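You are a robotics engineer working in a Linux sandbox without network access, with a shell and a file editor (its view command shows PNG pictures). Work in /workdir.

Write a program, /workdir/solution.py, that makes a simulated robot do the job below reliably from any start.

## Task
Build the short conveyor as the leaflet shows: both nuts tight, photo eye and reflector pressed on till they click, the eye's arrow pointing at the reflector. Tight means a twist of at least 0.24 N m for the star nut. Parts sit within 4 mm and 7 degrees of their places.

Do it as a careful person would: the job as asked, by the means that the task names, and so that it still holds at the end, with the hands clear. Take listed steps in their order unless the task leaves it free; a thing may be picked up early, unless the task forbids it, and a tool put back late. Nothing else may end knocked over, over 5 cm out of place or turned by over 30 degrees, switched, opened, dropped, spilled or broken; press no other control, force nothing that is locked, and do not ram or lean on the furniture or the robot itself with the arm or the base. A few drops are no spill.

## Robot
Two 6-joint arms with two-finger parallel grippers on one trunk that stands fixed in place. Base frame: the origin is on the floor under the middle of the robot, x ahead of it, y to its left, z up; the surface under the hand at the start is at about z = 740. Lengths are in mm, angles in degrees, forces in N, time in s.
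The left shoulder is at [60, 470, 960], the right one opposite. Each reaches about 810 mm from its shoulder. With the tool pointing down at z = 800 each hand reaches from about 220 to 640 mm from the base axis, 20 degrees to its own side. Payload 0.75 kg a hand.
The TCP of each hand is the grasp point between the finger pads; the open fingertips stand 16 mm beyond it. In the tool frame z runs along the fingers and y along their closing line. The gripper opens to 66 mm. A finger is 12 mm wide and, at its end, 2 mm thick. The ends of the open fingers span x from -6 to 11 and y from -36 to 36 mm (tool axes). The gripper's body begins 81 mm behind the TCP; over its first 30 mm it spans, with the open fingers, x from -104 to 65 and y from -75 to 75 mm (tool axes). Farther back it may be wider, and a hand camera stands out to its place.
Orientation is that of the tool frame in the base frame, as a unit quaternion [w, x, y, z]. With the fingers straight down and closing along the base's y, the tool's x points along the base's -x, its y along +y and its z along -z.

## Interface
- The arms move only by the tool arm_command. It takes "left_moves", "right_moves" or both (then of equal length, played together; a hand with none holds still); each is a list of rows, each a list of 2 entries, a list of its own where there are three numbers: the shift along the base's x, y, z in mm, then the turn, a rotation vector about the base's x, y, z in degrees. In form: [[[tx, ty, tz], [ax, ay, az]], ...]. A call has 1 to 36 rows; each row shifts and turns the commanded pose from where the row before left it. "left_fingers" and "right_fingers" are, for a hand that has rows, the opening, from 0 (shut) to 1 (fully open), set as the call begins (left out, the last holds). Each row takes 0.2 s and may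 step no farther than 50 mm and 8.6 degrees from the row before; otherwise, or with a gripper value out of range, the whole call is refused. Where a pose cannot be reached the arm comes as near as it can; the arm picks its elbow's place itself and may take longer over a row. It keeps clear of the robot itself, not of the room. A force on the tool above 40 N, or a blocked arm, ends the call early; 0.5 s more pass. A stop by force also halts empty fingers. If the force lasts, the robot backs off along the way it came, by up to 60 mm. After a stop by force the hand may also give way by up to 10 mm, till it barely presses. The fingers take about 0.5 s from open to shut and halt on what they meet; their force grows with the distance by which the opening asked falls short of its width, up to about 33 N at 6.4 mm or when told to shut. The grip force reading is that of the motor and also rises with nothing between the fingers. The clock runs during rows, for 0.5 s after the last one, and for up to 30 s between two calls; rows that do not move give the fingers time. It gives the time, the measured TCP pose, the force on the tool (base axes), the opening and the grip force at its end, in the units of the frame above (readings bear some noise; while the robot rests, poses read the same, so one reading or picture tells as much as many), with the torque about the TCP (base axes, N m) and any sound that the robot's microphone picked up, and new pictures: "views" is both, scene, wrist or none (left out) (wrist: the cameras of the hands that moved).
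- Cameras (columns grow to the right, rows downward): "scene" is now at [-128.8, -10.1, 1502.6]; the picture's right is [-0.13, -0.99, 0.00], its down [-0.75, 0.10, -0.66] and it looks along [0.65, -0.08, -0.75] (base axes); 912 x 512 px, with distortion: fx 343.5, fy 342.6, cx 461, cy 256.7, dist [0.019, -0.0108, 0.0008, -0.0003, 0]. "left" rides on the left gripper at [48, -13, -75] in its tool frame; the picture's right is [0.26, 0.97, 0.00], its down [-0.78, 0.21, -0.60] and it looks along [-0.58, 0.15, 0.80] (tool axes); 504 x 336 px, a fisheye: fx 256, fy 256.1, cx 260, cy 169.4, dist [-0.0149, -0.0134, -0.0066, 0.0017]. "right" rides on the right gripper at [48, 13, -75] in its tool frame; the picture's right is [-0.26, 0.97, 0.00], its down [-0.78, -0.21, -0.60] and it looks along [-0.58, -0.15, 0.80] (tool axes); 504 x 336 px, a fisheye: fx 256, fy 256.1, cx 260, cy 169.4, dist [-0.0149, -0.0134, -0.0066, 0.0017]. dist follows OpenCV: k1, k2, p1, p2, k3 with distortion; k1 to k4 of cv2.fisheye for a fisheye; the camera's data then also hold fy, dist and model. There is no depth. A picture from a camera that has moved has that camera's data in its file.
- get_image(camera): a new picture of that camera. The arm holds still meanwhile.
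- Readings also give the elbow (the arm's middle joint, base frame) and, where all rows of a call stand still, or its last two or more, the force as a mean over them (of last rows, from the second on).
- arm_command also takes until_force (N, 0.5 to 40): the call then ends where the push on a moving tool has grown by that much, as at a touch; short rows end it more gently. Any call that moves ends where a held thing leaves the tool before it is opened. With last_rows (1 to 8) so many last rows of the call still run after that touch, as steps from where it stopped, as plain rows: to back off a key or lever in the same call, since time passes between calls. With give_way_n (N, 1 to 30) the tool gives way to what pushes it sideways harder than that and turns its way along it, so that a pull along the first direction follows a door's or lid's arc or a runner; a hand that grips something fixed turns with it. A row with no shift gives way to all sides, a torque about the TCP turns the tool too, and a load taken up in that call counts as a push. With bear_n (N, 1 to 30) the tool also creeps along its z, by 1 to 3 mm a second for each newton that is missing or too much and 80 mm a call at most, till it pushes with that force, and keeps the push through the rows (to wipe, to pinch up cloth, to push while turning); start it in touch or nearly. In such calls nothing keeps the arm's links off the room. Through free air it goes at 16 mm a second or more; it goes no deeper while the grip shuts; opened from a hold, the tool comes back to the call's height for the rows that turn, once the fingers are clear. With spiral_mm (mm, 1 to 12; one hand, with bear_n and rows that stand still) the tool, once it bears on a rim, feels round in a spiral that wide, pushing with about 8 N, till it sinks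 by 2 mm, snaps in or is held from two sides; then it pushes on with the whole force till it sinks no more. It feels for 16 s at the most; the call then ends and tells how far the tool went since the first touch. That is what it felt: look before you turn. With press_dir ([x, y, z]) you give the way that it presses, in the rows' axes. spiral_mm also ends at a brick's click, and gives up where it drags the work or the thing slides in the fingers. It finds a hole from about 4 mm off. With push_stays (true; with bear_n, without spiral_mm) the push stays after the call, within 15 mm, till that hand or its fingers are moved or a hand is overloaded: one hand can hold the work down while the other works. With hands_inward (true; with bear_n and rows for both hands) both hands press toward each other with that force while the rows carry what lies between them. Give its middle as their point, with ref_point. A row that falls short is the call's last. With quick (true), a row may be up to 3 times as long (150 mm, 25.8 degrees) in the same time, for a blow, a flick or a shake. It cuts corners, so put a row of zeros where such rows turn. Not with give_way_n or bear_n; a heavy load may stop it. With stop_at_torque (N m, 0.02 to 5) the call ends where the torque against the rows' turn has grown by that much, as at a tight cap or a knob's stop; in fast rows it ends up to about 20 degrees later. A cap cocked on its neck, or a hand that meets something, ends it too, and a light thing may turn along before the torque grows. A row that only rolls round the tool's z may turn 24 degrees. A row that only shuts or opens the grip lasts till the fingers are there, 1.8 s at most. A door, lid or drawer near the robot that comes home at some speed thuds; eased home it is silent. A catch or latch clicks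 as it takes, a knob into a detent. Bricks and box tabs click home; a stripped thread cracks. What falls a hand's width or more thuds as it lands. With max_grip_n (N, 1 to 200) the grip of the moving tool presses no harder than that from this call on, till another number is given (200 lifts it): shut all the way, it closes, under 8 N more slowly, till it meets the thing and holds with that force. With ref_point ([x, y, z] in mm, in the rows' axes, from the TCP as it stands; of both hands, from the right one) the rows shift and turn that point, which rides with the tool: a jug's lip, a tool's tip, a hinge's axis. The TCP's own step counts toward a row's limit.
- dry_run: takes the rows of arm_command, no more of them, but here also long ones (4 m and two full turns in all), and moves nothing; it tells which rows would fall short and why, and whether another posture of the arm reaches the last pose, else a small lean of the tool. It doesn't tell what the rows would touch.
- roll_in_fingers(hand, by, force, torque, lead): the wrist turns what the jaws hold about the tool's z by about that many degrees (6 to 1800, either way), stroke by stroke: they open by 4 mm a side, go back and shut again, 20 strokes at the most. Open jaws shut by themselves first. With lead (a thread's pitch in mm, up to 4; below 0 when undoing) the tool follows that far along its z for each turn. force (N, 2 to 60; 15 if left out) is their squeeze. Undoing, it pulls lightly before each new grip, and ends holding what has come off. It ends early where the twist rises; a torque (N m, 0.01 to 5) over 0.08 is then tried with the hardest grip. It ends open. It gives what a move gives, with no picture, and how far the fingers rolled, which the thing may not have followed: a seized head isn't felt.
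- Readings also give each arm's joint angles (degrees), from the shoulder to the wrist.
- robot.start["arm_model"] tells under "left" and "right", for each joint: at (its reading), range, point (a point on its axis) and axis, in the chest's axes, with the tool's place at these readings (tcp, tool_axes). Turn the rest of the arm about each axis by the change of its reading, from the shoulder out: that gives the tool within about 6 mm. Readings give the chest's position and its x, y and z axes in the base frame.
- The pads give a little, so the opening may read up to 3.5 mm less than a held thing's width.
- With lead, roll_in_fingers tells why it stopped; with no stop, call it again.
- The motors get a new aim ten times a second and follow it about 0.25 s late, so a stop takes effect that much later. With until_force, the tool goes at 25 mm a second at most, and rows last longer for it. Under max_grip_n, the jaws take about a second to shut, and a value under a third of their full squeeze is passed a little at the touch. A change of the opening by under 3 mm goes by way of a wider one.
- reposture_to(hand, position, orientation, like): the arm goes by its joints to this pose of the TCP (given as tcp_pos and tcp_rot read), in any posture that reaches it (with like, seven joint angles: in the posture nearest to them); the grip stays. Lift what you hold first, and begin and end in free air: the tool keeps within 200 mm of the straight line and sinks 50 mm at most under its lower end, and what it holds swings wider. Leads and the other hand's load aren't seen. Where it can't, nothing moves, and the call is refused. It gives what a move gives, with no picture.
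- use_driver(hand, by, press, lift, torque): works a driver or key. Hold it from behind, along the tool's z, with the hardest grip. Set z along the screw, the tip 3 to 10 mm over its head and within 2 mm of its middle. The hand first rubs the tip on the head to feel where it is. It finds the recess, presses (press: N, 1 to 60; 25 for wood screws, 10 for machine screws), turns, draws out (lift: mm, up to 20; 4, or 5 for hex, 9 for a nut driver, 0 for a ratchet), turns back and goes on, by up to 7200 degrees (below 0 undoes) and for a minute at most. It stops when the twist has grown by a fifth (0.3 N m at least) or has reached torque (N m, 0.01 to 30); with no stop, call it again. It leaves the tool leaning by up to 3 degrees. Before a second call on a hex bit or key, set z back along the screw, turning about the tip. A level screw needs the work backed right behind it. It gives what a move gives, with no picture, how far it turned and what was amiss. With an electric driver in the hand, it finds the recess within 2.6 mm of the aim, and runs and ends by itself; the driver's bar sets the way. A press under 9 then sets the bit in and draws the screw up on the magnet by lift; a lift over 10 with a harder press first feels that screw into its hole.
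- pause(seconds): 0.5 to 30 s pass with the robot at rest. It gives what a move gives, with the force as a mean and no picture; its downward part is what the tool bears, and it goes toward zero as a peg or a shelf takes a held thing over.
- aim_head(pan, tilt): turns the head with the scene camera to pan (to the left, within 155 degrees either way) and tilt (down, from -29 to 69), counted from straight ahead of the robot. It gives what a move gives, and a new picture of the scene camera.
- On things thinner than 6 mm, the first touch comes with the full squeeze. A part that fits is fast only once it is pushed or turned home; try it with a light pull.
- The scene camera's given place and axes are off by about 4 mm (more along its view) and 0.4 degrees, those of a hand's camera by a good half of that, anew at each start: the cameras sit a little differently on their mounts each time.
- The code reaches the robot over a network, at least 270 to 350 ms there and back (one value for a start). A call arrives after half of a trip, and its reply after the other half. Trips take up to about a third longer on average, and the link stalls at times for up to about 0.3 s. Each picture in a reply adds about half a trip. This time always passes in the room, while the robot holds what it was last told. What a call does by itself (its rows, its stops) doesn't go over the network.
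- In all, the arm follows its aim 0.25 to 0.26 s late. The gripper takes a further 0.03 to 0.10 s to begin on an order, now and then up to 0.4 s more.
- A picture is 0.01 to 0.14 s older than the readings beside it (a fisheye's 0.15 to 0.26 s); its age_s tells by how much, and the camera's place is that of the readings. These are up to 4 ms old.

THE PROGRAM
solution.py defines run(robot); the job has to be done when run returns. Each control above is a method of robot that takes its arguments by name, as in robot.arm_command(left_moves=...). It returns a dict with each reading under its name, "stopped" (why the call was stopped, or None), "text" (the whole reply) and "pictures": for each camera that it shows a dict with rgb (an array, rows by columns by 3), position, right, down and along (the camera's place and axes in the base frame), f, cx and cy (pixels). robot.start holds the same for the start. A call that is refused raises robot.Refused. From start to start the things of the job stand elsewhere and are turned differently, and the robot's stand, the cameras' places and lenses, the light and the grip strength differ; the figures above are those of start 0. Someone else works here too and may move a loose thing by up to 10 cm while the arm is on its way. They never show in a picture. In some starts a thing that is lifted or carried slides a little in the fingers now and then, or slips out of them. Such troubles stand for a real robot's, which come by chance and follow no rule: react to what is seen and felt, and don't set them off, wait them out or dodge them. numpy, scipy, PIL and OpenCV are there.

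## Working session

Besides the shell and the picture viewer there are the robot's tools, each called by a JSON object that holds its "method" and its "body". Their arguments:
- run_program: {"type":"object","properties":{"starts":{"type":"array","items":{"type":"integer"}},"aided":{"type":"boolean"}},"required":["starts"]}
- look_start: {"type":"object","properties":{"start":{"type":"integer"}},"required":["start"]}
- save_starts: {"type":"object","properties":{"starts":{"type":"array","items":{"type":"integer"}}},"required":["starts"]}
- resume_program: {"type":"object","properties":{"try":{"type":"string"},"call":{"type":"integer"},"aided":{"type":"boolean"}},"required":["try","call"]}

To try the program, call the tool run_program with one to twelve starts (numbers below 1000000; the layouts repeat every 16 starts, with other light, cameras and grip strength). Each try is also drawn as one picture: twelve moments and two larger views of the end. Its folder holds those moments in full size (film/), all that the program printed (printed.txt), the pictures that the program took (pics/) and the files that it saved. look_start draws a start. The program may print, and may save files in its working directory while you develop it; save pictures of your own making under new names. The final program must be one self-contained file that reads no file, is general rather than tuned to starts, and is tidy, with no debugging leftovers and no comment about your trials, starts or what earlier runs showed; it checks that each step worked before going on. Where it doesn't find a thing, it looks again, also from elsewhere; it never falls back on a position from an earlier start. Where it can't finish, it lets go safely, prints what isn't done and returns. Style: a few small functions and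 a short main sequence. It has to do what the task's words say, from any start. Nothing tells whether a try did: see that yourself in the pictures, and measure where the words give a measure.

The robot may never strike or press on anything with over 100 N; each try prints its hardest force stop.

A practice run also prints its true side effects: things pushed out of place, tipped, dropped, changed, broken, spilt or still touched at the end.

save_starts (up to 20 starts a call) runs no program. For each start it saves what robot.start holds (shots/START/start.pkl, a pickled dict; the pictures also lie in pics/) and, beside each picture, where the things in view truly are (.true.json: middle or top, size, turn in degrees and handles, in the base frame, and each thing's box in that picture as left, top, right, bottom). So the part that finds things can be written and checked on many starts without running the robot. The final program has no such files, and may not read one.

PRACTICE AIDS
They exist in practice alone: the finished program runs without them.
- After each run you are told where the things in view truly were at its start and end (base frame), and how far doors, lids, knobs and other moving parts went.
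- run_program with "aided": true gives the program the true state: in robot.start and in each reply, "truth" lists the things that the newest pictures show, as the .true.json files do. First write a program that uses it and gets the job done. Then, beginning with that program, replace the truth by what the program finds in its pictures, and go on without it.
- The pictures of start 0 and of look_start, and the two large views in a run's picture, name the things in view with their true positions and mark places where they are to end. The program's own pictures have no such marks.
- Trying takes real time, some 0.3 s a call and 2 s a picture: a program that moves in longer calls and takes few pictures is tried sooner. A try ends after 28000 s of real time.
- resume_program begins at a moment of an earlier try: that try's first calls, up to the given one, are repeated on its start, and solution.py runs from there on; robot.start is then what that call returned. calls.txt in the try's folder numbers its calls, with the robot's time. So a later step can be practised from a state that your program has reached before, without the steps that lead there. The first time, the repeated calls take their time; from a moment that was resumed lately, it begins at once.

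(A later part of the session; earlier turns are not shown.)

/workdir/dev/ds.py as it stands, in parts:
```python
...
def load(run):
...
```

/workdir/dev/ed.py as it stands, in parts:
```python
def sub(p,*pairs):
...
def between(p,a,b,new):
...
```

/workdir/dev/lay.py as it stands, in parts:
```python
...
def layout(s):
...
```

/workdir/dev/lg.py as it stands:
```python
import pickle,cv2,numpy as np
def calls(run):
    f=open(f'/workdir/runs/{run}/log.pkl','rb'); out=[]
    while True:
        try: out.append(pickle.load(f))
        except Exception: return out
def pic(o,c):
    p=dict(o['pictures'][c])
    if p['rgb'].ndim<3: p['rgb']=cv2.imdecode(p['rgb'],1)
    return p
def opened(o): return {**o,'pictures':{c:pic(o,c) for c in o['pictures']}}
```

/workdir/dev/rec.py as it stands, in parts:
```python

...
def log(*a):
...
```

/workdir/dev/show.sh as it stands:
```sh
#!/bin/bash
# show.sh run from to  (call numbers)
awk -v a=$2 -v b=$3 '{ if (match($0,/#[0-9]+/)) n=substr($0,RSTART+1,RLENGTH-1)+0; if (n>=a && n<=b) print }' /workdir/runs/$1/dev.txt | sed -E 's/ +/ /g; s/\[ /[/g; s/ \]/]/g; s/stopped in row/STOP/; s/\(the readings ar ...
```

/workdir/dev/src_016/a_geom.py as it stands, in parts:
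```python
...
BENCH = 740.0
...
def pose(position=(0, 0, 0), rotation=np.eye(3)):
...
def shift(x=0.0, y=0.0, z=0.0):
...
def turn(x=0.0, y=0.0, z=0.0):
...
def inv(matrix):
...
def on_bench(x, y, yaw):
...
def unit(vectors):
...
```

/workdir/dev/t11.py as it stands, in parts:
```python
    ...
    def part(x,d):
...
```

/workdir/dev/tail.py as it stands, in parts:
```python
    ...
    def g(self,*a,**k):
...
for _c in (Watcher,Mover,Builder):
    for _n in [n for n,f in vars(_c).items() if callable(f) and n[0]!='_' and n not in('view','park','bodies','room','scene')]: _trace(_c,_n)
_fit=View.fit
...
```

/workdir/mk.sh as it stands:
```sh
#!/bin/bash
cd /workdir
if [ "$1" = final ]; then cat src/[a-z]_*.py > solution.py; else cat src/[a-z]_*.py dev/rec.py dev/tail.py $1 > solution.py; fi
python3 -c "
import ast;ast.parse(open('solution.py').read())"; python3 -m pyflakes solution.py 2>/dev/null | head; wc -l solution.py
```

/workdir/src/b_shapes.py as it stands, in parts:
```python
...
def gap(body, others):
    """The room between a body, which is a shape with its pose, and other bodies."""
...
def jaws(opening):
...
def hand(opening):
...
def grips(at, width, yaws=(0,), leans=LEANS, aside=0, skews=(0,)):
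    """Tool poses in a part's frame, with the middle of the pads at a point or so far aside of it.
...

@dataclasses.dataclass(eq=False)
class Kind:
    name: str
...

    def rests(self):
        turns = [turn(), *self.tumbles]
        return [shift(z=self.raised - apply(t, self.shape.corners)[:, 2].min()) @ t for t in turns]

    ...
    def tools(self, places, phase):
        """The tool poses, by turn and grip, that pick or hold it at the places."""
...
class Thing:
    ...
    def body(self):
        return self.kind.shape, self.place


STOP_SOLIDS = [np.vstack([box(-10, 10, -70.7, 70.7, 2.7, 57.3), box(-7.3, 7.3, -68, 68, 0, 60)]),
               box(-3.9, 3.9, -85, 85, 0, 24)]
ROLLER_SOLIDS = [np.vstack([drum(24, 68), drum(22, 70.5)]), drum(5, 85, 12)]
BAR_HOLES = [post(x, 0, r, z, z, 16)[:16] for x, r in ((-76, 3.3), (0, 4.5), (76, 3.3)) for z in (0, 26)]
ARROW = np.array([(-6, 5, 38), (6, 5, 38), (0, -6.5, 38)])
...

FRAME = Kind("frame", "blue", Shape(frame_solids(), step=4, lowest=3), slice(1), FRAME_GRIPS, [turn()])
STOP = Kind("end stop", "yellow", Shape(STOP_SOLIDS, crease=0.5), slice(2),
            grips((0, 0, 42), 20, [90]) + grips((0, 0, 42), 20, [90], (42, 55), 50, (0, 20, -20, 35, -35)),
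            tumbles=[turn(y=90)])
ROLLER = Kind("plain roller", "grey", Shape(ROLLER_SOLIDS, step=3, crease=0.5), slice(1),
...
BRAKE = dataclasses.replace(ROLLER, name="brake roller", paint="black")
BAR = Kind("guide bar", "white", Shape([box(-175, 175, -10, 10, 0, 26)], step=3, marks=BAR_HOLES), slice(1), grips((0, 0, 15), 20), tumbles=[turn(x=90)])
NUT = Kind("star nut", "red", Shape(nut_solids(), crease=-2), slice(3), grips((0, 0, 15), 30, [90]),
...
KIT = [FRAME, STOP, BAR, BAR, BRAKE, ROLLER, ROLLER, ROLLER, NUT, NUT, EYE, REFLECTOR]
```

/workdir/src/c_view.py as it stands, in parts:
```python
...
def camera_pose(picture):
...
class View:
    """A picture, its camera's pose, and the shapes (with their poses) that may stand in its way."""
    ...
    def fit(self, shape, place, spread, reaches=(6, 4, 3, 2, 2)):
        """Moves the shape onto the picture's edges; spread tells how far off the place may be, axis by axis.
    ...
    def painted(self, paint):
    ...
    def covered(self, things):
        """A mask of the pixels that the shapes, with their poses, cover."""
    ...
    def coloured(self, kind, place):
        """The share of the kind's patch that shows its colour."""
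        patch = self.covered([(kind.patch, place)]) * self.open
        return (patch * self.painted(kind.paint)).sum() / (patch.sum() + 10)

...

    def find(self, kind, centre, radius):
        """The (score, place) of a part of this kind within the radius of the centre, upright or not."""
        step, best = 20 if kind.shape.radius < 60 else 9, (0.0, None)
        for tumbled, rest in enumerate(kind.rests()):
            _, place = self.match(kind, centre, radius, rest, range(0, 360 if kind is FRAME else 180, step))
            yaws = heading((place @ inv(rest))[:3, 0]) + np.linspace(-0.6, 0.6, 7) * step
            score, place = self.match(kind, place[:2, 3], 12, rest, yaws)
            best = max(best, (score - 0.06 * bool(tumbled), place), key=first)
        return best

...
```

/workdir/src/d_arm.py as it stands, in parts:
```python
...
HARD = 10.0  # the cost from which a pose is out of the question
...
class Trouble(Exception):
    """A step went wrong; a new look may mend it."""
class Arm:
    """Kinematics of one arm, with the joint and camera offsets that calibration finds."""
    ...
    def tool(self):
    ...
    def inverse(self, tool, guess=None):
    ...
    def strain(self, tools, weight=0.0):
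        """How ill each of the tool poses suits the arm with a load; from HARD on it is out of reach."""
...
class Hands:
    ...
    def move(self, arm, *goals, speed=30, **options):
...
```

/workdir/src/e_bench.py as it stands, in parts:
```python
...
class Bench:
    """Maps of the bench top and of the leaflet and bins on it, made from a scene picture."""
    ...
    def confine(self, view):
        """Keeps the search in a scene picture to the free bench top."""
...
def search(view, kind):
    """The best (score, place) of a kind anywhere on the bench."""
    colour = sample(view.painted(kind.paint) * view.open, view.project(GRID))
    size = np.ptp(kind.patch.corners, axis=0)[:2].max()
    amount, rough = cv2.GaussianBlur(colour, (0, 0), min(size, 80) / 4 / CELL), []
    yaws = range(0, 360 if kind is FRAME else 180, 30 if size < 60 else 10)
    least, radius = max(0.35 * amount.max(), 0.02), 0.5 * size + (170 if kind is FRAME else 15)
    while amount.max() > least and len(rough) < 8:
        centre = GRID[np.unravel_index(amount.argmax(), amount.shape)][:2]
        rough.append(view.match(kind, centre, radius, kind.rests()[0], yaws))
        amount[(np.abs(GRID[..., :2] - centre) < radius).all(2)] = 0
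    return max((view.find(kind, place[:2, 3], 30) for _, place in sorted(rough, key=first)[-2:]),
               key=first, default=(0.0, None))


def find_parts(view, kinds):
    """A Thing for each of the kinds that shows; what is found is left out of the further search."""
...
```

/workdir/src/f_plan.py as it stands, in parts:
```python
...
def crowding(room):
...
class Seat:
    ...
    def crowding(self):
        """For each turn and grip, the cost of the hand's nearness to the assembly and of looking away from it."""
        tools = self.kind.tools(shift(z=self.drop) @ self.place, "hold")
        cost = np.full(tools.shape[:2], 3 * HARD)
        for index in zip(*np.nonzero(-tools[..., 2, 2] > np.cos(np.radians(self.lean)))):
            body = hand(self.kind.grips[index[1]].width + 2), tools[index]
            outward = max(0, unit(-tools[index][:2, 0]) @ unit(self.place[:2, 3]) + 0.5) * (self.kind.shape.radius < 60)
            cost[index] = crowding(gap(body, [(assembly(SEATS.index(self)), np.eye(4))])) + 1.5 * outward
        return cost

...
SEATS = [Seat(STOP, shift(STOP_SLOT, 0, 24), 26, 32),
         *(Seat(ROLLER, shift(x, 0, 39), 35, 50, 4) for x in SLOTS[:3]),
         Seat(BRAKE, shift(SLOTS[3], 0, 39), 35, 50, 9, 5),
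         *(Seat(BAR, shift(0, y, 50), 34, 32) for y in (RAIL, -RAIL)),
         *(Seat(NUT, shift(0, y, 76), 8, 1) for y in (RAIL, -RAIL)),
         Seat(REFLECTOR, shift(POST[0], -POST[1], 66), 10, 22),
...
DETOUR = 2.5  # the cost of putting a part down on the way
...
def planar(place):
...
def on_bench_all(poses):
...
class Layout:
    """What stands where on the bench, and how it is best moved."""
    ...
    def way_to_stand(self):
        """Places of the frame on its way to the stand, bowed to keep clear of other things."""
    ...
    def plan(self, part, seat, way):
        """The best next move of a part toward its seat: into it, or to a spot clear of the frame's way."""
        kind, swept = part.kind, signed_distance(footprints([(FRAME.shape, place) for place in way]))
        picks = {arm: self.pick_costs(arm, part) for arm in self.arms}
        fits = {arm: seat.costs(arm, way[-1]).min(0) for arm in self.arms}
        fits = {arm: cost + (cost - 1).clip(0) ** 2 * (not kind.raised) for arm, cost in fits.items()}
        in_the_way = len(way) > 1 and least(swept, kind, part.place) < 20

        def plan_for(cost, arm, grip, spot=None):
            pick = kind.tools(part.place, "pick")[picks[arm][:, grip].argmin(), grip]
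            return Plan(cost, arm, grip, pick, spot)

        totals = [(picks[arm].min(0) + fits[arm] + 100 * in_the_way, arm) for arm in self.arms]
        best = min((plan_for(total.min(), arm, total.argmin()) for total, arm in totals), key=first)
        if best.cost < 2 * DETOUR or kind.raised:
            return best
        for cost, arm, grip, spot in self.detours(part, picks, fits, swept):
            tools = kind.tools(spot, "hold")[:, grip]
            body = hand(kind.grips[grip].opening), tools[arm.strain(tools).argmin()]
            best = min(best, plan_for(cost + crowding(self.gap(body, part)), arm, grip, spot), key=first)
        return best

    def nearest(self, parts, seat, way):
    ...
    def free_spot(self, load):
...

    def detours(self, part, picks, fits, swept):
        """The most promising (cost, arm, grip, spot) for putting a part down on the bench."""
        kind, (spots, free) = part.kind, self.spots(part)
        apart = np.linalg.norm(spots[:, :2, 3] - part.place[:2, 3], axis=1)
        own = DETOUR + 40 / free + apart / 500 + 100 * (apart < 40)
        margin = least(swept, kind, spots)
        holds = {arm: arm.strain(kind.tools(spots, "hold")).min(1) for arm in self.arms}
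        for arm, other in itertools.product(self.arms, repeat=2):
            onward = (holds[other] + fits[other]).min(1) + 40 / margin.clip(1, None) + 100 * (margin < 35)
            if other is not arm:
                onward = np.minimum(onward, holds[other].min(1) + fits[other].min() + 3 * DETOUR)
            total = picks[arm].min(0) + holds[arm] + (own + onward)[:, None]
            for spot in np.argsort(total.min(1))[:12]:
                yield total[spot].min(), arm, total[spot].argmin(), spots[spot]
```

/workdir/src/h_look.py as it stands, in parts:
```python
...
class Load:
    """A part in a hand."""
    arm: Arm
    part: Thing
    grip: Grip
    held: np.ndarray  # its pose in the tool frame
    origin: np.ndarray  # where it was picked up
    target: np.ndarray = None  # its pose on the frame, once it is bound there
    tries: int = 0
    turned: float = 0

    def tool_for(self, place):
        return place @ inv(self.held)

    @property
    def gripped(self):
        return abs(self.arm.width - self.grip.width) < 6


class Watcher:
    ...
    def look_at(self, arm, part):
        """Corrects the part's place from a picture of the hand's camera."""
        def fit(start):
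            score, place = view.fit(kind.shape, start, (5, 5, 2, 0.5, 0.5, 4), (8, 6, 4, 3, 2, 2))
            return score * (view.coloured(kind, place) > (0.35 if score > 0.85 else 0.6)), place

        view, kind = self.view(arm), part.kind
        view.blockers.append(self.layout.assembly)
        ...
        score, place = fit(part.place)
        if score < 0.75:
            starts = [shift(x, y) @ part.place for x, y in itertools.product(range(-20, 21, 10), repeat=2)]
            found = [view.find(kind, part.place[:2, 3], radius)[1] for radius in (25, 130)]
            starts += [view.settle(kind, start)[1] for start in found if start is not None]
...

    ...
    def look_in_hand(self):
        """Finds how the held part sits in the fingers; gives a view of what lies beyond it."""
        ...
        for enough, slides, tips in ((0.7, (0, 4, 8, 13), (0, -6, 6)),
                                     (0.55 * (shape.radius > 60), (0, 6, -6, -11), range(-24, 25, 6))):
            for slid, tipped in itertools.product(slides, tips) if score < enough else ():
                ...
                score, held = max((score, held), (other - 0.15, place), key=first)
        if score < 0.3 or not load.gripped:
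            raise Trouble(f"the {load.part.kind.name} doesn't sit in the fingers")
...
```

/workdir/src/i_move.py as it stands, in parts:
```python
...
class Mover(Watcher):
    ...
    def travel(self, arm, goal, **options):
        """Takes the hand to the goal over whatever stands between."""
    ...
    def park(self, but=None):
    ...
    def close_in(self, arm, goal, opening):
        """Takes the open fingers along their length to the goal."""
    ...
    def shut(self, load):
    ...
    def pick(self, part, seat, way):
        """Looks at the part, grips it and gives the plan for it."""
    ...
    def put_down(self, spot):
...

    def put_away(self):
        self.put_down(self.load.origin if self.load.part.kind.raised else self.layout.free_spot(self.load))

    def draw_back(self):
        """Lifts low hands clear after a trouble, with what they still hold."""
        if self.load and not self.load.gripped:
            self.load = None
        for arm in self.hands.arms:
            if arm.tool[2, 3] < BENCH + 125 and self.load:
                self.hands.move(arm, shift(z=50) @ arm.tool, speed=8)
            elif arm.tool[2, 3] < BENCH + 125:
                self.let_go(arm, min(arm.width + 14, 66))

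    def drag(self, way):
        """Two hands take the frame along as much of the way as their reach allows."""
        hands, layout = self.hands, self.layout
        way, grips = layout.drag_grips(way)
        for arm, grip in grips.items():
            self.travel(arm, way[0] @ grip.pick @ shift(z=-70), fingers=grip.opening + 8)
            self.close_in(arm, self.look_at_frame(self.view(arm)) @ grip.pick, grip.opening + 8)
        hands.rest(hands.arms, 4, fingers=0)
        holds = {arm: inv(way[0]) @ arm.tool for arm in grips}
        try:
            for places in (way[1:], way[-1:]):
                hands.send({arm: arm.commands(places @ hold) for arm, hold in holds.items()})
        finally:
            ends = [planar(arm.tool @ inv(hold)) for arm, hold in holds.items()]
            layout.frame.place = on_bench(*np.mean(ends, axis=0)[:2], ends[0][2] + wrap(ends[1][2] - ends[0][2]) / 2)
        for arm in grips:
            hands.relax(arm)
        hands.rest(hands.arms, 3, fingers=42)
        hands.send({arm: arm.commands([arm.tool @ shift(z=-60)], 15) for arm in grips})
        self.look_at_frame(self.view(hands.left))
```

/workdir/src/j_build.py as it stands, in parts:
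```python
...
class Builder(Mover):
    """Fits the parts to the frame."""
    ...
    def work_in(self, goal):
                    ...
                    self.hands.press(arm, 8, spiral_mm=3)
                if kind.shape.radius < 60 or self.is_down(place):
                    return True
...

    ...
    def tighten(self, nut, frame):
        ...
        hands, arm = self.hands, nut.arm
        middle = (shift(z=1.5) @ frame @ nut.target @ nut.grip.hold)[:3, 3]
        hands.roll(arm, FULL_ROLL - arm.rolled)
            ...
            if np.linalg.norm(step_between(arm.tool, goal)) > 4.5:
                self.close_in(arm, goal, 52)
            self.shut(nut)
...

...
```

```bash
cd /workdir; for s in 112 113; do grep -E "limit|^ *!|axis|verdict|^ *lift" runs/018_start$s/dev.txt | sed -E 's/ +/ /g' | grep -vE '^ (\.|p) ' | cut -c1-70 | tr '\n' ';'; echo; done;  awk '/>stroke/{f=1} />clear_hands|>survey/{f=0} f' runs/018_start112/dev.txt | grep -E '^ *o #|>close_in|axis' | sed -E 's/ +/ /g; s/\[ /[/g; s/ \]/]/g; s/stopped in row.*/STOP/' | cut -c1-110 | head -28
```

```text
 lift -1.7; lift -0.1; verdict True; lift 1.1; lift 1.3; verdict True; lift 0.7; lift 0.8; verdict True; verdict False; axis [-1. -0.4 0. ]; ~ #394 the left tool went since the first touch: [0.9, -0.7, -1.5] | ; verdict False; axis [ 0.2 -0.2 0. ]; lift 0.3; verdict True; lift -0.5; verdict True;
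 ~ #158 stopped in row 29 (left hand): the force on the tool passed it; !drag stopped in row 29 (left hand): the force on the tool passed its; !bring_frame stopped in row 29 (left hand): the force on the tool pas; !step stopped in row 29 (left hand): the force on the tool passed its; lift -0.7; lift -1.1; verdict True; lift 0.3; lift 1.9; verdict True; lift 1.0; lift 2.1; verdict True; !look_in_hand the star nut doesn't sit in the fingers; !line_up the star nut doesn't sit in the fingers; !fit the star nut doesn't sit in the fingers; !carry the star nut doesn't sit in the fingers; !step the star nut doesn't sit in the fingers; !look_in_hand the star nut doesn't sit in the fingers; !line_up the star nut doesn't sit in the fingers; !fit the star nut doesn't sit in the fingers; !go_on_with_load the star nut doesn't sit in the fingers; !step the star nut doesn't sit in the fingers; verdict False; axis [-1.4 -0.5 0.1]; ~ #436 the left tool went since the first touch: [0.5, -0.3, -1.1] | ; verdict False; axis [-0. -0.1 -0. ]; !look_at the reflector isn't where it was; !pick the reflector isn't where it was; !carry the reflector isn't where it was; !step the reflector isn't where it was; lift 0.7; verdict True; lift -0.0; verdict True;
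 o #301 by 137 z102 d [0.7 1.4 -0.2] tilt [1.5 -1.] F [-12. -12. -9.] w 30.7 Mz 0.06 [(833.0, 101.0)] 
 o #307 by 138 z158 d [1.4 0.4 14.5] tilt [-0.1 -1.2] F [-7. -7. -1.] w 65.7 Mz 0.07 [] 
 o #308 by -49 z156 d [2.1 1.3 -2.5] tilt [0.6 -0.7] F [11. 12. 2.] w 65.7 Mz -0.03 [] 
 o #309 by -50 z149 d [-2. 0. -6.6] tilt [0.4 -0.4] F [7. 8. -2.] w 65.7 Mz 0.0 [] 
 o #310 by -50 z148 d [-0.7 0.2 -1.4] tilt [-0.1 0.1] F [16. 17. -0.] w 65.7 Mz 0.03 [] 
 o #311 by -51 z149 d [-1.4 -2. 1.2] tilt [-1.2 0.2] F [4. 4. -2.] w 65.7 Mz 0.0 [] 
 o #312 by -50 z157 d [1.1 0.8 8.4] tilt [-1.5 0.2] F [-11. -11. -2.] w 65.7 Mz -0.06 [] 
 o #313 by -50 z161 d [1.8 -0.9 4.2] tilt [-1.1 -0.5] F [-16. -17. -2.] w 65.7 Mz -0.08 [] 
 axis [-1. -0.4 0.]
 >close_in #313 t809 right [417.2 -79.7 842.7 11.1 0.] 52
 o #319 by 299 z100 d [0.1 -0.5 -1.2] tilt [0.3 0.3] F [8. 9. 9.] w 30.7 Mz 0.05 [(832.0, 163.0)] 
 o #321 by -300 z97 d [0. -0.9 -1.4] tilt [-0.4 -0.3] F [-6. -7. 1.] w 51.7 Mz -0.02 [(832.0, 163.0)] 
 >close_in #321 t841 right [417.2 -79.7 842.7 11.5 0.] 52
 o #327 by 300 z100 d [0.6 -1.1 -1.2] tilt [0.3 0.1] F [-1. -2. 4.] w 30.3 Mz 0.01 [(831.0, -136.0)] 
 o #329 by -300 z98 d [-1.4 0.1 -0.5] tilt [-0.7 -0.6] F [-12. -13. 1.] w 51.5 Mz -0.05 [(831.0, -136.0)] 
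 >close_in #329 t873 right [417.2 -79.7 842.7 11.3 0.] 52
 o #335 by 299 z100 d [0.7 -1.1 -1.5] tilt [0.3 0.3] F [-7. -9. 1.] w 30.6 Mz 0.01 [(830.0, -73.0)] 
 o #337 by -299 z98 d [-0.2 1.1 -0.2] tilt [-0.4 -0.1] F [-8. -8. 1.] w 51.5 Mz -0.06 [(830.0, -73.0)] 
 >close_in #337 t906 right [417.2 -79.7 842.7 11.5 0.] 52
 o #343 by 299 z99 d [1. -1.2 -1.4] tilt [0.2 -0.] F [-4. -4. 4.] w 30.4 Mz 0.04 [(829.0, -11.0)] 
 o #345 by -299 z98 d [-1.2 -1.5 -1.3] tilt [-0.5 -0.5] F [-4. -6. 3.] w 52.4 Mz -0.06 [(829.0, -11.0)] 
 >close_in #345 t940 right [417.2 -79.7 842.7 11.3 0.] 52
 o #353 by 299 z101 d [0.2 -0.1 -1.8] tilt [0.2 0.6] F [1. 1. 4.] w 29.8 Mz 0.05 [(828.0, 54.0)] 
 o #355 by -300 z98 d [-2.1 -2.1 -2.3] tilt [-0.5 -0.] F [-9. -10. 1.] w 52.1 Mz -0.05 [(828.0, 54.0)] 
 >close_in #355 t974 right [417.2 -79.7 842.7 11.3 0.] 52
 o #361 by 299 z100 d [0.7 -0.6 -1.2] tilt [0.4 -0.2] F [10. 7. 10.] w 30.1 Mz 0.07 [(827.0, 116.0)] 
 o #363 by -300 z98 d [-2.4 -0.5 -0.5] tilt [-0.6 -0.6] F [-6. -6. 3.] w 52.0 Mz -0.04 [(827.0, 116.0)] 
 >close_in #363 t1007 right [417.2 -79.7 842.7 11.5 0.] 52
```

```bash
cd /workdir; grep -n -B9 -m1 "!look_in_hand" runs/018_start113/dev.txt | cut -c1-130; grep -A30 -m1 "!look_in_hand" runs/018_start113/dev.txt | grep -E "T star|fit" | cut -c1-130 | head -5; grep -A12 -m1 ">put_away" runs/018_start113/dev.txt | grep -E "T star|fit" | cut -c1-130; dev/show.sh 018_start113 150 158 | tail -7; grep -E "T refl" runs/018_start113/dev.txt | head -7
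```

```text
637-    <outlook [ 375.   -82.7  864.8 -148.9    0. ]
638-    >travel #311 t755 right [ 375.   -82.7  864.8 -148.9    0. ]
639-     . #312 z112 err [ 0.2  1.2  0.1 -0.1 -0.   0.1] F [  1.  -0. -10.] w 29.9 Mz 0.05 
640-     . #313 z125 err [-0.1  0.1  0.8  0.2 -0.3 -0.2] F [-10. -14.  -0.] w 29.9 Mz -0.01 
641-    >look_in_hand #313 t760
642-     fit 0314_0 0.25 [ 0.3  0.1  0.6  0.  -0.   0. ]
643-     fit 0314_1 0.36 [0.  0.2 1.1 0.1 0.1 0. ]
644-     fit 0314_3 0.39 [ 0.2  0.1  0.4  0.  -0.   0. ]
645-     fit 0314_5 0.42 [-1.   0.  -0.7  0.   0.3  0. ]
646:     !look_in_hand the star nut doesn't sit in the fingers
   !fit the star nut doesn't sit in the fingers
  >fit #314 t761 seat3
     fit 0316_0 0.25 [ 0.3  0.1  0.5  0.  -0.  -0. ]
     fit 0316_1 0.27 [0.2 0.1 0.9 0.  0.1 0. ]
     fit 0316_3 0.31 [ 0.4  0.   0.2  0.  -0.   0. ]
 . #156 z49 err [0.4 1.1 0.6 0. -0.1 0.3] F [9. 8. -7.] w 43.7 Mz 0.0 
 !drag STOP 29 (left hand): the force on the tool passed its limit at 40 N 
 !bring_frame STOP 29 (left hand): the force on the tool passed its limit at 40 N 
 !step STOP 29 (left hand): the force on the tool passed its limit at 40 N 
>step #158 t402 1
 >draw_back #158 t402
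 >let_go #158 t402 left 34.7
     T reflector est-true [ 2.6 -0.2 -0.6] yaw 113.0 true -67 tilt 0 [ 419. -281.  762.]
     T reflector est-true [ 2.9 -0.2 -1.1] yaw 113.7 true -67 tilt 0 [ 419. -281.  762.]
     T reflector est-true [ 2.8 -1.  -0.9] yaw -60.1 true -60 tilt 1 [318. -31. 791.]
     T reflector est-true [ 3.2 -1.6  0. ] yaw -60.1 true -60 tilt 0 [316. -31. 762.]
     T reflector est-true [ 3.5 -1.8 -0. ] yaw -60.3 true -60 tilt 0 [316. -31. 762.]
     T reflector est-true [ 3.8 -1.2 -0.4] yaw -60.0 true -60 tilt 1 [316. 209. 799.]
    T reflector est-true [ 4.  -1.1 -0. ] yaw -59.7 true -60 tilt 0 [318. 211. 762.]
```

```bash
cd /workdir; grep -B14 -m1 '!look_at the refl' runs/018_start113/dev.txt | grep -vE "^ *\. #" | cut -c1-130; grep -E "T refl" runs/018_start113/dev.txt | sed -n '8,9p'; n=$(grep -B14 -m1 '!look_at the refl' runs/018_start113/dev.txt | grep -oE "fit [0-9_]+" | tail -1 | cut -c5-); python3 dev/ov.py s=1 c=2 018_start113 0314_0 $n
```

```text
     >let_go #507 t1380 left 52
>step #509 t1384 0
 >travel #509 t1384 left [ 200.  564. 1050. -160.    0.]
 >survey #510 t1390 0
  >find_frame #511 t1391 
   fit 0511_0 0.70 [-1.3  1.4  0.2  0.  -0.1  1. ]
 >carry #511 t1391 reflector[320. 210. 740. -60.   0.] seat5 
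  >pick #511 t1391 reflector[320. 210. 740. -60.   0.] seat5 
   >travel #511 t1391 left [320. 210. 869. 120.   0.]
   >look_at #512 t1396 left reflector[320. 210. 740. -60.   0.]
    fit 0513_0 0.84 [ 1.9 -0.1 -0.  -0.   0.1  0.4]
    !look_at the reflector isn't where it was
    T reflector est-true [ 4.1 -1.  -0.1] yaw -59.9 true -60 tilt 0 [318. 211. 762.]
     T reflector est-true [ 3.  -1.4  0.5] yaw 0.9 true 1 tilt 0 [295. 107. 856.]
```

View /tmp/a.png

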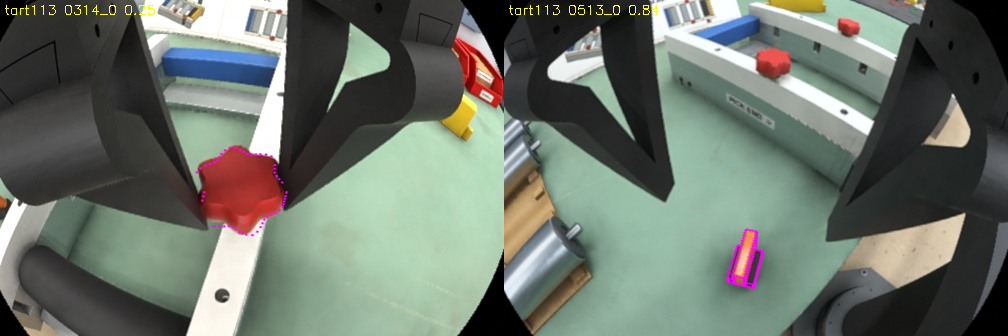

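```bash
cd /workdir/dev; python3 - <<'EOF'
from ed import *
sub('c_view.py','''        """The share of the kind's patch that shows its colour."""
        patch = self.covered([(kind.patch, place)]) * self.open
        return (patch * self.painted(kind.paint)).sum() / (patch.sum() + 10)''','''        """The share of the kind's patch that shows its colour or glints."""
        patch = self.covered([(kind.patch, place)]) * self.open > 0
        return np.maximum(self.painted(kind.paint)[patch], self.rgb[patch].max(1) > 248).sum() / (patch.sum() + 10)''')
sub('h_look.py','0.35 if score > 0.85 else 0.6','0.3 if score > 0.78 else 0.6','if score < 0.3 or not load.gripped','if score < 0.3 and load.part.kind.long or not load.gripped','0.55 * (shape.radius > 60)','0.55 * load.part.kind.long')
sub('b_shapes.py','''    def rests(self):''','''    @property
    def long(self):
        return self.shape.radius > 60

    def rests(self):''')
sub('j_build.py','kind.shape.radius < 60 or','not kind.long or','shift(z=1.5) @ frame @ nut','shift(z=0.5) @ frame @ nut','self.close_in(arm, goal, 52)','self.close_in(arm, shift(z=2.5) @ goal, 52)')
sub('f_plan.py','(self.kind.shape.radius < 60)','(not self.kind.long)')
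sub('c_view.py','20 if kind.shape.radius < 60 else 9','9 if kind.long else 20')
EOF
cat > t49.py <<'EOF'
from sol import *
for lp in sorted(glob.glob('/workdir/runs/0[01]*/log.pkl')):
    run=lp.split('/')[-2]; seen={}
    for n,tag,name,kw,o in calls(run):
        if o.get('stopped') and 'left the tool' in o['stopped']: print(run,n,tag,'LEFT TOOL')
        for t in o.get('truth') or []:
            if ('bar' in t['name'] or 'stop' in t['name']) and t['tilt']>60 and t['centre'][2]>745 and o['pictures']:
                seen.setdefault(t['name'],[]).append((n,tag[:8],list(o['pictures'])[0][0]))
    if seen: print(run,{k:v[:7] for k,v in seen.items()})
EOF
python3 t49.py
```

```text
Traceback (most recent call last):
  File "/workdir/dev/t49.py", line 4, in <module>
    for n,tag,name,kw,o in calls(run):
        ^^^^^^^^^^^^^^^
ValueError: too many values to unpack (expected 5)
```

```bash
cd /workdir/dev; sed -i 's/for n,tag,name,kw,o in calls(run):/for n,tag,name,kw,o in [c for c in calls(run) if len(c)==5]:/' t49.py; python3 t49.py | cut -c1-260
```

```text
010_start6 81 travel LEFT TOOL
010_start8 62 travel LEFT TOOL
010_start8 {'guide bar': [(65, 'look_in_', 'l')]}
013_start0 {'guide bar': [(0, '', 's')]}
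014_start5 374 travel LEFT TOOL
016_start101 584 screw LEFT TOOL
```

```bash
cd /workdir/dev; python3 - <<'EOF'
from ed import *
sub('b_shapes.py','''@dataclasses.dataclass(eq=False)
class Kind:''','''def side_grips(height, yaw):
    """Grips for a long part that lies on its side; they leave its middle free for the other hand."""
    side = shift(z=height / 2) @ turn(z=yaw) @ turn(x=90)
    return [grip._replace(pick=side @ grip.pick, hold=side @ grip.hold)
            for grip in grips((0, 0, 2), height, (0, 180), (10, 20, 30, 42), aside=42)]


@dataclasses.dataclass(eq=False)
class Kind:''','''        return self.kind.shape, self.place
''','''        return self.kind.shape, self.place

    @property
    def flat(self):
        """Whether it lies on its side in such a way that it takes two hands to stand it up."""
        return self.kind in (STOP, BAR) and self.place[2, 2] < 0.5
''','''            grips((0, 0, 42), 20, [90]) + grips((0, 0, 42), 20, [90], (42, 55), 50, (0, 20, -20, 35, -35)),
            tumbles=[turn(y=90)])''','''            grips((0, 0, 42), 20, [90]) + grips((0, 0, 42), 20, [90], (42, 55), 50, (0, 20, -20, 35, -35))
            + side_grips(60, 90), tumbles=[turn(y=90)])''',
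'''slice(1), grips((0, 0, 15), 20), tumbles''','''slice(1),
           grips((0, 0, 15), 20) + side_grips(26, 0), tumbles''')
sub('c_view.py','''    def find(self, kind, centre, radius):
        """The (score, place) of a part of this kind within the radius of the centre, upright or not."""''','''    def find(self, kind, centre, radius, rests):
        """The (score, place) of a part of this kind within the radius of the centre, lying in one of these ways."""''','enumerate(kind.rests())','enumerate(rests)')
sub('e_bench.py','place[:2, 3], 30) for','place[:2, 3], 30, kind.rests()) for')
sub('h_look.py','''view.find(kind, part.place[:2, 3], radius)[1] for radius in (25, 130)]''','''view.find(kind, part.place[:2, 3], radius, [rest])[1]
                     for radius in (25, 130) for rest in kind.rests()]''')
sub('f_plan.py','''        totals = [(picks[arm].min(0) + fits[arm] + 100 * in_the_way, arm) for arm in self.arms]''','''        totals = [(picks[arm].min(0) + (fits[arm] + 100 * in_the_way) * (not part.flat), arm) for arm in self.arms]''',
'''2 * DETOUR or kind.raised:''','''2 * DETOUR or kind.raised or part.flat:''',
'''    def detours(self''','''    def meeting(self, load, taker):
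        """The place in the air at which the other hand best takes a part over, and its grip."""
        kind, giver = load.part.kind, (hand(load.grip.opening), inv(load.held))
        up = unit((0, 0, 1) - unit(giver[1][:3, 2] * (np.ptp(kind.shape.corners, axis=0) < 25)))
        level = pose(rotation=Rotation.align_vectors([(0, 0, 1)], [up])[0].as_matrix())
        places = on_bench_all(itertools.product((380, 420, 460), (-50, 0, 50), range(0, 360, 15)))
        places = shift(z=170) @ places[:, None] @ level @ np.array(kind.alike)
        crowded = [[crowding(gap((hand(grip.opening + 14), half @ grip.pick), [giver])) + grip.cost
                    + 100 * (grip.hold[2, 2] > -0.7) for grip in kind.grips] for half in kind.alike]
        cost = taker.strain(kind.tools(places[:, 0], "hold")) + crowded
        cost += load.arm.strain(load.tool_for(places[:, 0]))[:, None, None]
        where, half, grip = np.unravel_index(cost.argmin(), cost.shape)
        return places[where, 0], kind.alike[half], kind.grips[grip]

    def detours(self''','''takes a part over, and its grip."""''','''takes a part over, and the turn and grip for that."""')
sub('d_arm.py','''    def forward(self''','''    @property
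    def parked(self):
        return np.linalg.norm((self.tool - self.parking)[:3, 3]) < 60

    def forward(self''')
sub('i_move.py','np.linalg.norm((arm.tool - arm.parking)[:3, 3]) > 60','not arm.parked',
'''            arm, last = plan.arm, plan.pick
''','''            arm, last = plan.arm, plan.pick
            if arm.strain(last) > 4 * HARD:
                raise Trouble(f"the {part.kind.name} is out of reach")
''',
'''    def let_go(self, arm, opening):
        self.load = None
''','''    def holds(self, arm):
        return self.load is not None and self.load.arm is arm

    def let_go(self, arm, opening):
        if self.holds(arm):
            self.load = None
''','if self.load and self.load.arm is arm else []','if self.holds(arm) else []')
between('i_move.py','    def draw_back(','    def drag(','''    def hand_over(self):
        """Passes a part that was picked up on its side to the other hand, which then holds it from the top."""
        given, part = self.load, self.load.part
        taker, = (arm for arm in self.hands.arms if arm is not given.arm)
        place, half, grip = self.layout.meeting(given, taker)
        self.travel(given.arm, given.tool_for(place))
        self.look_in_hand()
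        self.travel(taker, part.place @ half @ grip.pick @ shift(z=-70), fingers=66)
        view = self.view(taker)
        view.blockers.append((jaws(round(given.arm.width)), given.arm.tool))
        starts = [shift(*offset) @ part.place for offset in itertools.product((-8, 0, 8), repeat=3)]
        score, place = max((view.fit(part.kind.shape, start, (6, 6, 6, 2, 2, 2)) for start in starts), key=first)
        self.close_in(taker, (place if score > 0.5 else part.place) @ half @ grip.pick, grip.opening + 14)
        taken = Load(taker, part, grip, inv(grip.hold), given.origin)
        self.shut(taken)
        self.load = taken
        self.let_go(given.arm, given.grip.opening)
        self.park(but=taker)

    def draw_back(self):
        """Takes the hands off the work after a trouble, with what they still hold."""
        if self.load and not self.load.gripped:
            self.load = None
        for arm in sorted(self.hands.arms, key=self.holds):
            if not self.holds(arm) and not arm.parked:
                self.let_go(arm, min(arm.width + 14, 66))
            elif arm.tool[2, 3] < BENCH + 125:
                self.hands.move(arm, shift(z=50) @ arm.tool, speed=8)

''')
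sub('j_build.py','''        if plan.spot is not None:
            self.put_down''','''        if part.flat:
            self.hand_over()
            self.put_away()
        elif plan.spot is not None:
            self.put_down''','if layout.plan(part, seat, way).spot is not None','if part.flat or layout.plan(part, seat, way).spot is not None',
'''        self.load.tries += 1
''','''        self.load.tries += 1
        self.park(but=self.load.arm)
''')
sub('i_move.py','''        self.put_down(self.load.origin if self.load.part.kind.raised else self.layout.free_spot(self.load))''','''        """Puts the held part on a free spot; a roller, or a part that is held from its side, goes back."""
        load = self.load
        back = load.part.kind.raised or load.grip.hold[2, 2] > -0.3
        self.put_down(load.origin if back else self.layout.free_spot(load))''')
sub('dev/tail.py',"'room','scene'","'room','scene','holds'")
EOF
cat > t50.py <<'EOF'
from sol import *
C=calls('018_start113'); st=opened(C[0][4]); arms=[Arm(h,st) for h in('left','right')]
o=[c for c in C if c[2]=='aim_head'][0][4]; p=pic(o,'scene'); v=View(p,camera_pose(p)); b=Bench(v); b.confine(v); L=Layout(arms,b,find_parts(v,KIT))
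for kind,seat in ((BAR,SEATS[5]),(STOP,SEATS[0])):
    part=[x for x in L.parts if x.kind is kind][0]; P=planar(part.place)
    for pl in (P,(400,-400,30),(500,-420,120)):
        part.place=on_bench(*pl)@kind.rests()[1]; t=time.time()
        plan=L.plan(part,seat,L.way_to_stand()); g=kind.grips[plan.grip]
        load=Load(plan.arm,part,g,inv(g.hold),part.place); taker=[a for a in arms if a is not plan.arm][0]
        place,half,grip=L.meeting(load,taker); A=load.tool_for(place); B=place@half@grip.hold
        print(kind.name,np.round(pl),'%.1f'%plan.cost,plan.arm.name,plan.grip,'gap %.0f'%gap((hand(g.opening),A),[(hand(50),B)]),'strain %.1f %.1f'%(plan.arm.strain(A),taker.strain(B)),A[:3,3].round(),A[:3,2],B[:3,3].round(),B[:3,2],'%.1fs'%(time.time()-t))
        print('    ',plan.arm.inverse(A).round(),taker.inverse(B).round())
EOF
python3 t50.py
```

```text
  File "<stdin>", line 109
    self.put_down(load.origin if back else self.layout.free_spot(load))''')
                                                                       ^
SyntaxError: unterminated triple-quoted string literal (detected at line 110)
Traceback (most recent call last):
  File "/workdir/dev/t50.py", line 10, in <module>
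    place,half,grip=L.meeting(load,taker); A=load.tool_for(place); B=place@half@grip.hold
                    ^^^^^^^^^
AttributeError: 'Layout' object has no attribute 'meeting'
```

```bash
ls -t /tmp/bash_jobs.$UID | head -3; d=$(ls -t /tmp/bash_jobs.$UID | sed -n 2p); ls -la /tmp/bash_jobs.$UID/$d | tail -6
```

```text
7c2be7be98a1
total 12
drwx------ 3 agent agent 4096 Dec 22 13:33 .
drwxrwxrwt 4 root  root  4096 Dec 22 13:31 ..
drwx------ 2 agent agent 4096 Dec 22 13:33 7c2be7be98a1
```

```bash
cd /workdir/dev; cat > e1.py <<'EOF'
from ed import *
sub('b_shapes.py','''@dataclasses.dataclass(eq=False)
class Kind:''','''def side_grips(height, yaw):
    """Grips for a long part that lies on its side; they leave its middle free for the other hand."""
    side = shift(z=height / 2) @ turn(z=yaw) @ turn(x=90)
    return [grip._replace(pick=side @ grip.pick, hold=side @ grip.hold)
            for grip in grips((0, 0, 2), height, (0, 180), (10, 20, 30, 42), aside=42)]


@dataclasses.dataclass(eq=False)
class Kind:''','''        return self.kind.shape, self.place
''','''        return self.kind.shape, self.place

    @property
    def flat(self):
        """Whether it lies on its side in such a way that it takes two hands to stand it up."""
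        return self.kind in (STOP, BAR) and self.place[2, 2] < 0.5
''','''(0, 20, -20, 35, -35)),
            tumbles=[turn(y=90)])''','''(0, 20, -20, 35, -35))
            + side_grips(60, 90), tumbles=[turn(y=90)])''',
'''slice(1), grips((0, 0, 15), 20), tumbles''','''slice(1),
           grips((0, 0, 15), 20) + side_grips(26, 0), tumbles''')
sub('c_view.py','centre, radius):','centre, radius, rests):','upright or not.','lying in one of these ways.','enumerate(kind.rests())','enumerate(rests)')
sub('e_bench.py','place[:2, 3], 30) for','place[:2, 3], 30, kind.rests()) for')
sub('h_look.py','''view.find(kind, part.place[:2, 3], radius)[1] for radius in (25, 130)]''','''view.find(kind, part.place[:2, 3], radius, [rest])[1]
                     for radius in (25, 130) for rest in kind.rests()]''')
sub('f_plan.py','picks[arm].min(0) + fits[arm] + 100 * in_the_way, arm)','picks[arm].min(0) + (fits[arm] + 100 * in_the_way) * (not part.flat), arm)',
'2 * DETOUR or kind.raised:','2 * DETOUR or kind.raised or part.flat:',
'    def detours(self','''    def meeting(self, load, taker):
        """The place in the air at which the other hand best takes a part over, and the turn and grip for that."""
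        kind, giver = load.part.kind, (hand(load.grip.opening), inv(load.held))
        up = unit((0, 0, 1) - unit(giver[1][:3, 2] * (np.ptp(kind.shape.corners, axis=0) < 25)))
        level = pose(rotation=Rotation.align_vectors([(0, 0, 1)], [up])[0].as_matrix())
        places = on_bench_all(itertools.product((380, 420, 460), (-50, 0, 50), range(0, 360, 15)))
        places = shift(z=170) @ places @ level
        crowded = [[crowding(gap((hand(grip.opening + 14), half @ grip.pick), [giver])) + grip.cost
                    + 100 * (grip.hold[2, 2] > -0.7) for grip in kind.grips] for half in kind.alike]
        cost = taker.strain(kind.tools(places, "hold")) + crowded
        cost += load.arm.strain(load.tool_for(places))[:, None, None]
        where, half, grip = np.unravel_index(cost.argmin(), cost.shape)
        return places[where], kind.alike[half], kind.grips[grip]

    def detours(self''')
sub('d_arm.py','    def forward(self','''    @property
    def parked(self):
        return np.linalg.norm((self.tool - self.parking)[:3, 3]) < 60

    def forward(self''')
sub('i_move.py','np.linalg.norm((arm.tool - arm.parking)[:3, 3]) > 60','not arm.parked',
'''            arm, last = plan.arm, plan.pick
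''','''            arm, last = plan.arm, plan.pick
            if arm.strain(last) > 4 * HARD:
                raise Trouble(f"the {part.kind.name} is out of reach")
''',
'''    def let_go(self, arm, opening):
        self.load = None
''','''    def holds(self, arm):
        return self.load is not None and self.load.arm is arm

    def let_go(self, arm, opening):
        if self.holds(arm):
            self.load = None
''','if self.load and self.load.arm is arm else []','if self.holds(arm) else []')
between('i_move.py','    def put_away(','    def drag(','''    def put_away(self):
        """Puts the held part on a free spot; a roller, or a part that is held from its side, goes back."""
        load = self.load
        back = load.part.kind.raised or load.grip.hold[2, 2] > -0.3
        self.put_down(load.origin if back else self.layout.free_spot(load))

    def hand_over(self):
        """Passes a part that was picked up on its side to the other hand, which then holds it from the top."""
        given, part = self.load, self.load.part
        taker, = (arm for arm in self.hands.arms if arm is not given.arm)
        place, half, grip = self.layout.meeting(given, taker)
        self.travel(given.arm, given.tool_for(place))
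        self.look_in_hand()
        self.travel(taker, part.place @ half @ grip.pick @ shift(z=-70), fingers=66)
        view = self.view(taker)
        view.blockers.append((jaws(round(given.arm.width)), given.arm.tool))
        starts = [shift(*offset) @ part.place for offset in itertools.product((-8, 0, 8), repeat=3)]
        score, place = max((view.fit(part.kind.shape, start, (6, 6, 6, 2, 2, 2)) for start in starts), key=first)
        self.close_in(taker, (place if score > 0.5 else part.place) @ half @ grip.pick, grip.opening + 14)
        taken = Load(taker, part, grip, inv(grip.hold), given.origin)
        self.shut(taken)
        self.load = taken
        self.let_go(given.arm, given.grip.opening)
        self.park(but=taker)

    def draw_back(self):
        """Takes the hands off the work after a trouble, with what they still hold."""
        if self.load and not self.load.gripped:
            self.load = None
        for arm in sorted(self.hands.arms, key=self.holds):
            if not self.holds(arm) and not arm.parked:
                self.let_go(arm, min(arm.width + 14, 66))
            elif arm.tool[2, 3] < BENCH + 125:
                self.hands.move(arm, shift(z=50) @ arm.tool, speed=8)

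''')
sub('j_build.py','''        if plan.spot is not None:
            self.put_down''','''        if part.flat:
            self.hand_over()
            self.put_away()
        elif plan.spot is not None:
            self.put_down''','if layout.plan(part, seat, way).spot is not None','if part.flat or layout.plan(part, seat, way).spot is not None',
'''        self.load.tries += 1
''','''        self.load.tries += 1
        self.park(but=self.load.arm)
''')
sub('dev/tail.py',"'room','scene'","'room','scene','holds'")
EOF
python3 e1.py; python3 t50.py
```

```text
guide bar [350.  25.  92.] 2.2 left 15 gap 20 strain 2.6 2.7 [403. -13. 927.] [ 0.52 -0.5  -0.7 ] [393. -61. 927.] [-0.4   0.63 -0.66] 6.2s
     [ 58.  26.  91. -30.  20. -42.] [ 34.  35.  76.  51.  75. -34.]
guide bar [ 400 -400   30] 2.4 right 22 gap 12 strain 2.8 2.4 [357. -87. 927.] [-0.52  0.5  -0.7 ] [366. -40. 927.] [ 0.52 -0.5  -0.7 ] 0.1s
     [ 35.  33.  79.  45.  82. 147.] [ 64.  27.  89. -37.  24. -32.]
guide bar [ 500 -420  120] 2.3 right 15 gap 16 strain 2.4 2.4 [357. -87. 927.] [-0.52  0.5  -0.7 ] [366. -40. 927.] [ 0.52 -0.5  -0.7 ] 0.2s
     [ 35.  33.  79.  45.  82. -33.] [ 64.  27.  89. -37.  24. -32.]
end stop [ 652. -287.  147.] 2.9 right 35 gap 16 strain 2.4 2.4 [346. -81. 939.] [-0.52  0.5  -0.7 ] [350. -31. 946.] [ 0.52 -0.5  -0.7 ] 0.3s
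     [ 37.  31.  80.  46.  82. -32.] [ 65.  23.  92. -37.  25. -31.]
end stop [ 400 -400   30] 3.8 right 35 gap 16 strain 2.4 2.4 [346. -81. 939.] [-0.52  0.5  -0.7 ] [350. -31. 946.] [ 0.52 -0.5  -0.7 ] 0.2s
     [ 37.  31.  80.  46.  82. -32.] [ 65.  23.  92. -37.  25. -31.]
end stop [ 500 -420  120] 2.0 right 35 gap 16 strain 2.4 2.4 [346. -81. 939.] [-0.52  0.5  -0.7 ] [350. -31. 946.] [ 0.52 -0.5  -0.7 ] 0.2s
     [ 37.  31.  80.  46.  82. -32.] [ 65.  23.  92. -37.  25. -31.]
```

```bash
cd /workdir; sed -i 's/crowded = \[\[crowding(gap((hand(grip.opening + 14)/crowded = [[5 * crowding(gap((hand(grip.opening + 14)/' src/f_plan.py; cat > dev/x_top.py <<'EOF'

_S=int(_os.getcwd().split('start')[-1]); _gr=Builder.get_ready
def _gr2(self,pan):
    _gr(self,pan)
    kind={114:BAR,115:STOP}.get(_S)
    if kind:
        seat=[s for s in SEATS if s.kind is kind][0]; way=self.layout.way_to_stand()
        part=self.layout.nearest(self.layout.parts,seat,way); plan=self.pick(part,seat,way)
        spot=plan.spot if plan.spot is not None else part.place
        self.put_down(spot@shift(z=10)@(turn(x=46) if kind is BAR else turn(y=30)))
        part.place=spot
Builder.get_ready=_gr2
EOF
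./mk.sh dev/x_top.py; cd dev; python3 t50.py | grep gap | cut -c1-70
```

```text
1808 solution.py
guide bar [350.  25.  92.] 2.2 left 15 gap 20 strain 2.6 2.7 [403. -13
guide bar [ 400 -400   30] 2.4 right 22 gap 19 strain 3.7 2.6 [367. -9
guide bar [ 500 -420  120] 2.3 right 15 gap 20 strain 2.4 3.0 [388. -8
end stop [ 652. -287.  147.] 2.9 right 35 gap 20 strain 2.4 3.0 [380. 
end stop [ 400 -400   30] 3.8 right 35 gap 20 strain 2.4 3.0 [380. -71
end stop [ 500 -420  120] 2.0 right 35 gap 20 strain 2.4 3.0 [380. -71
```

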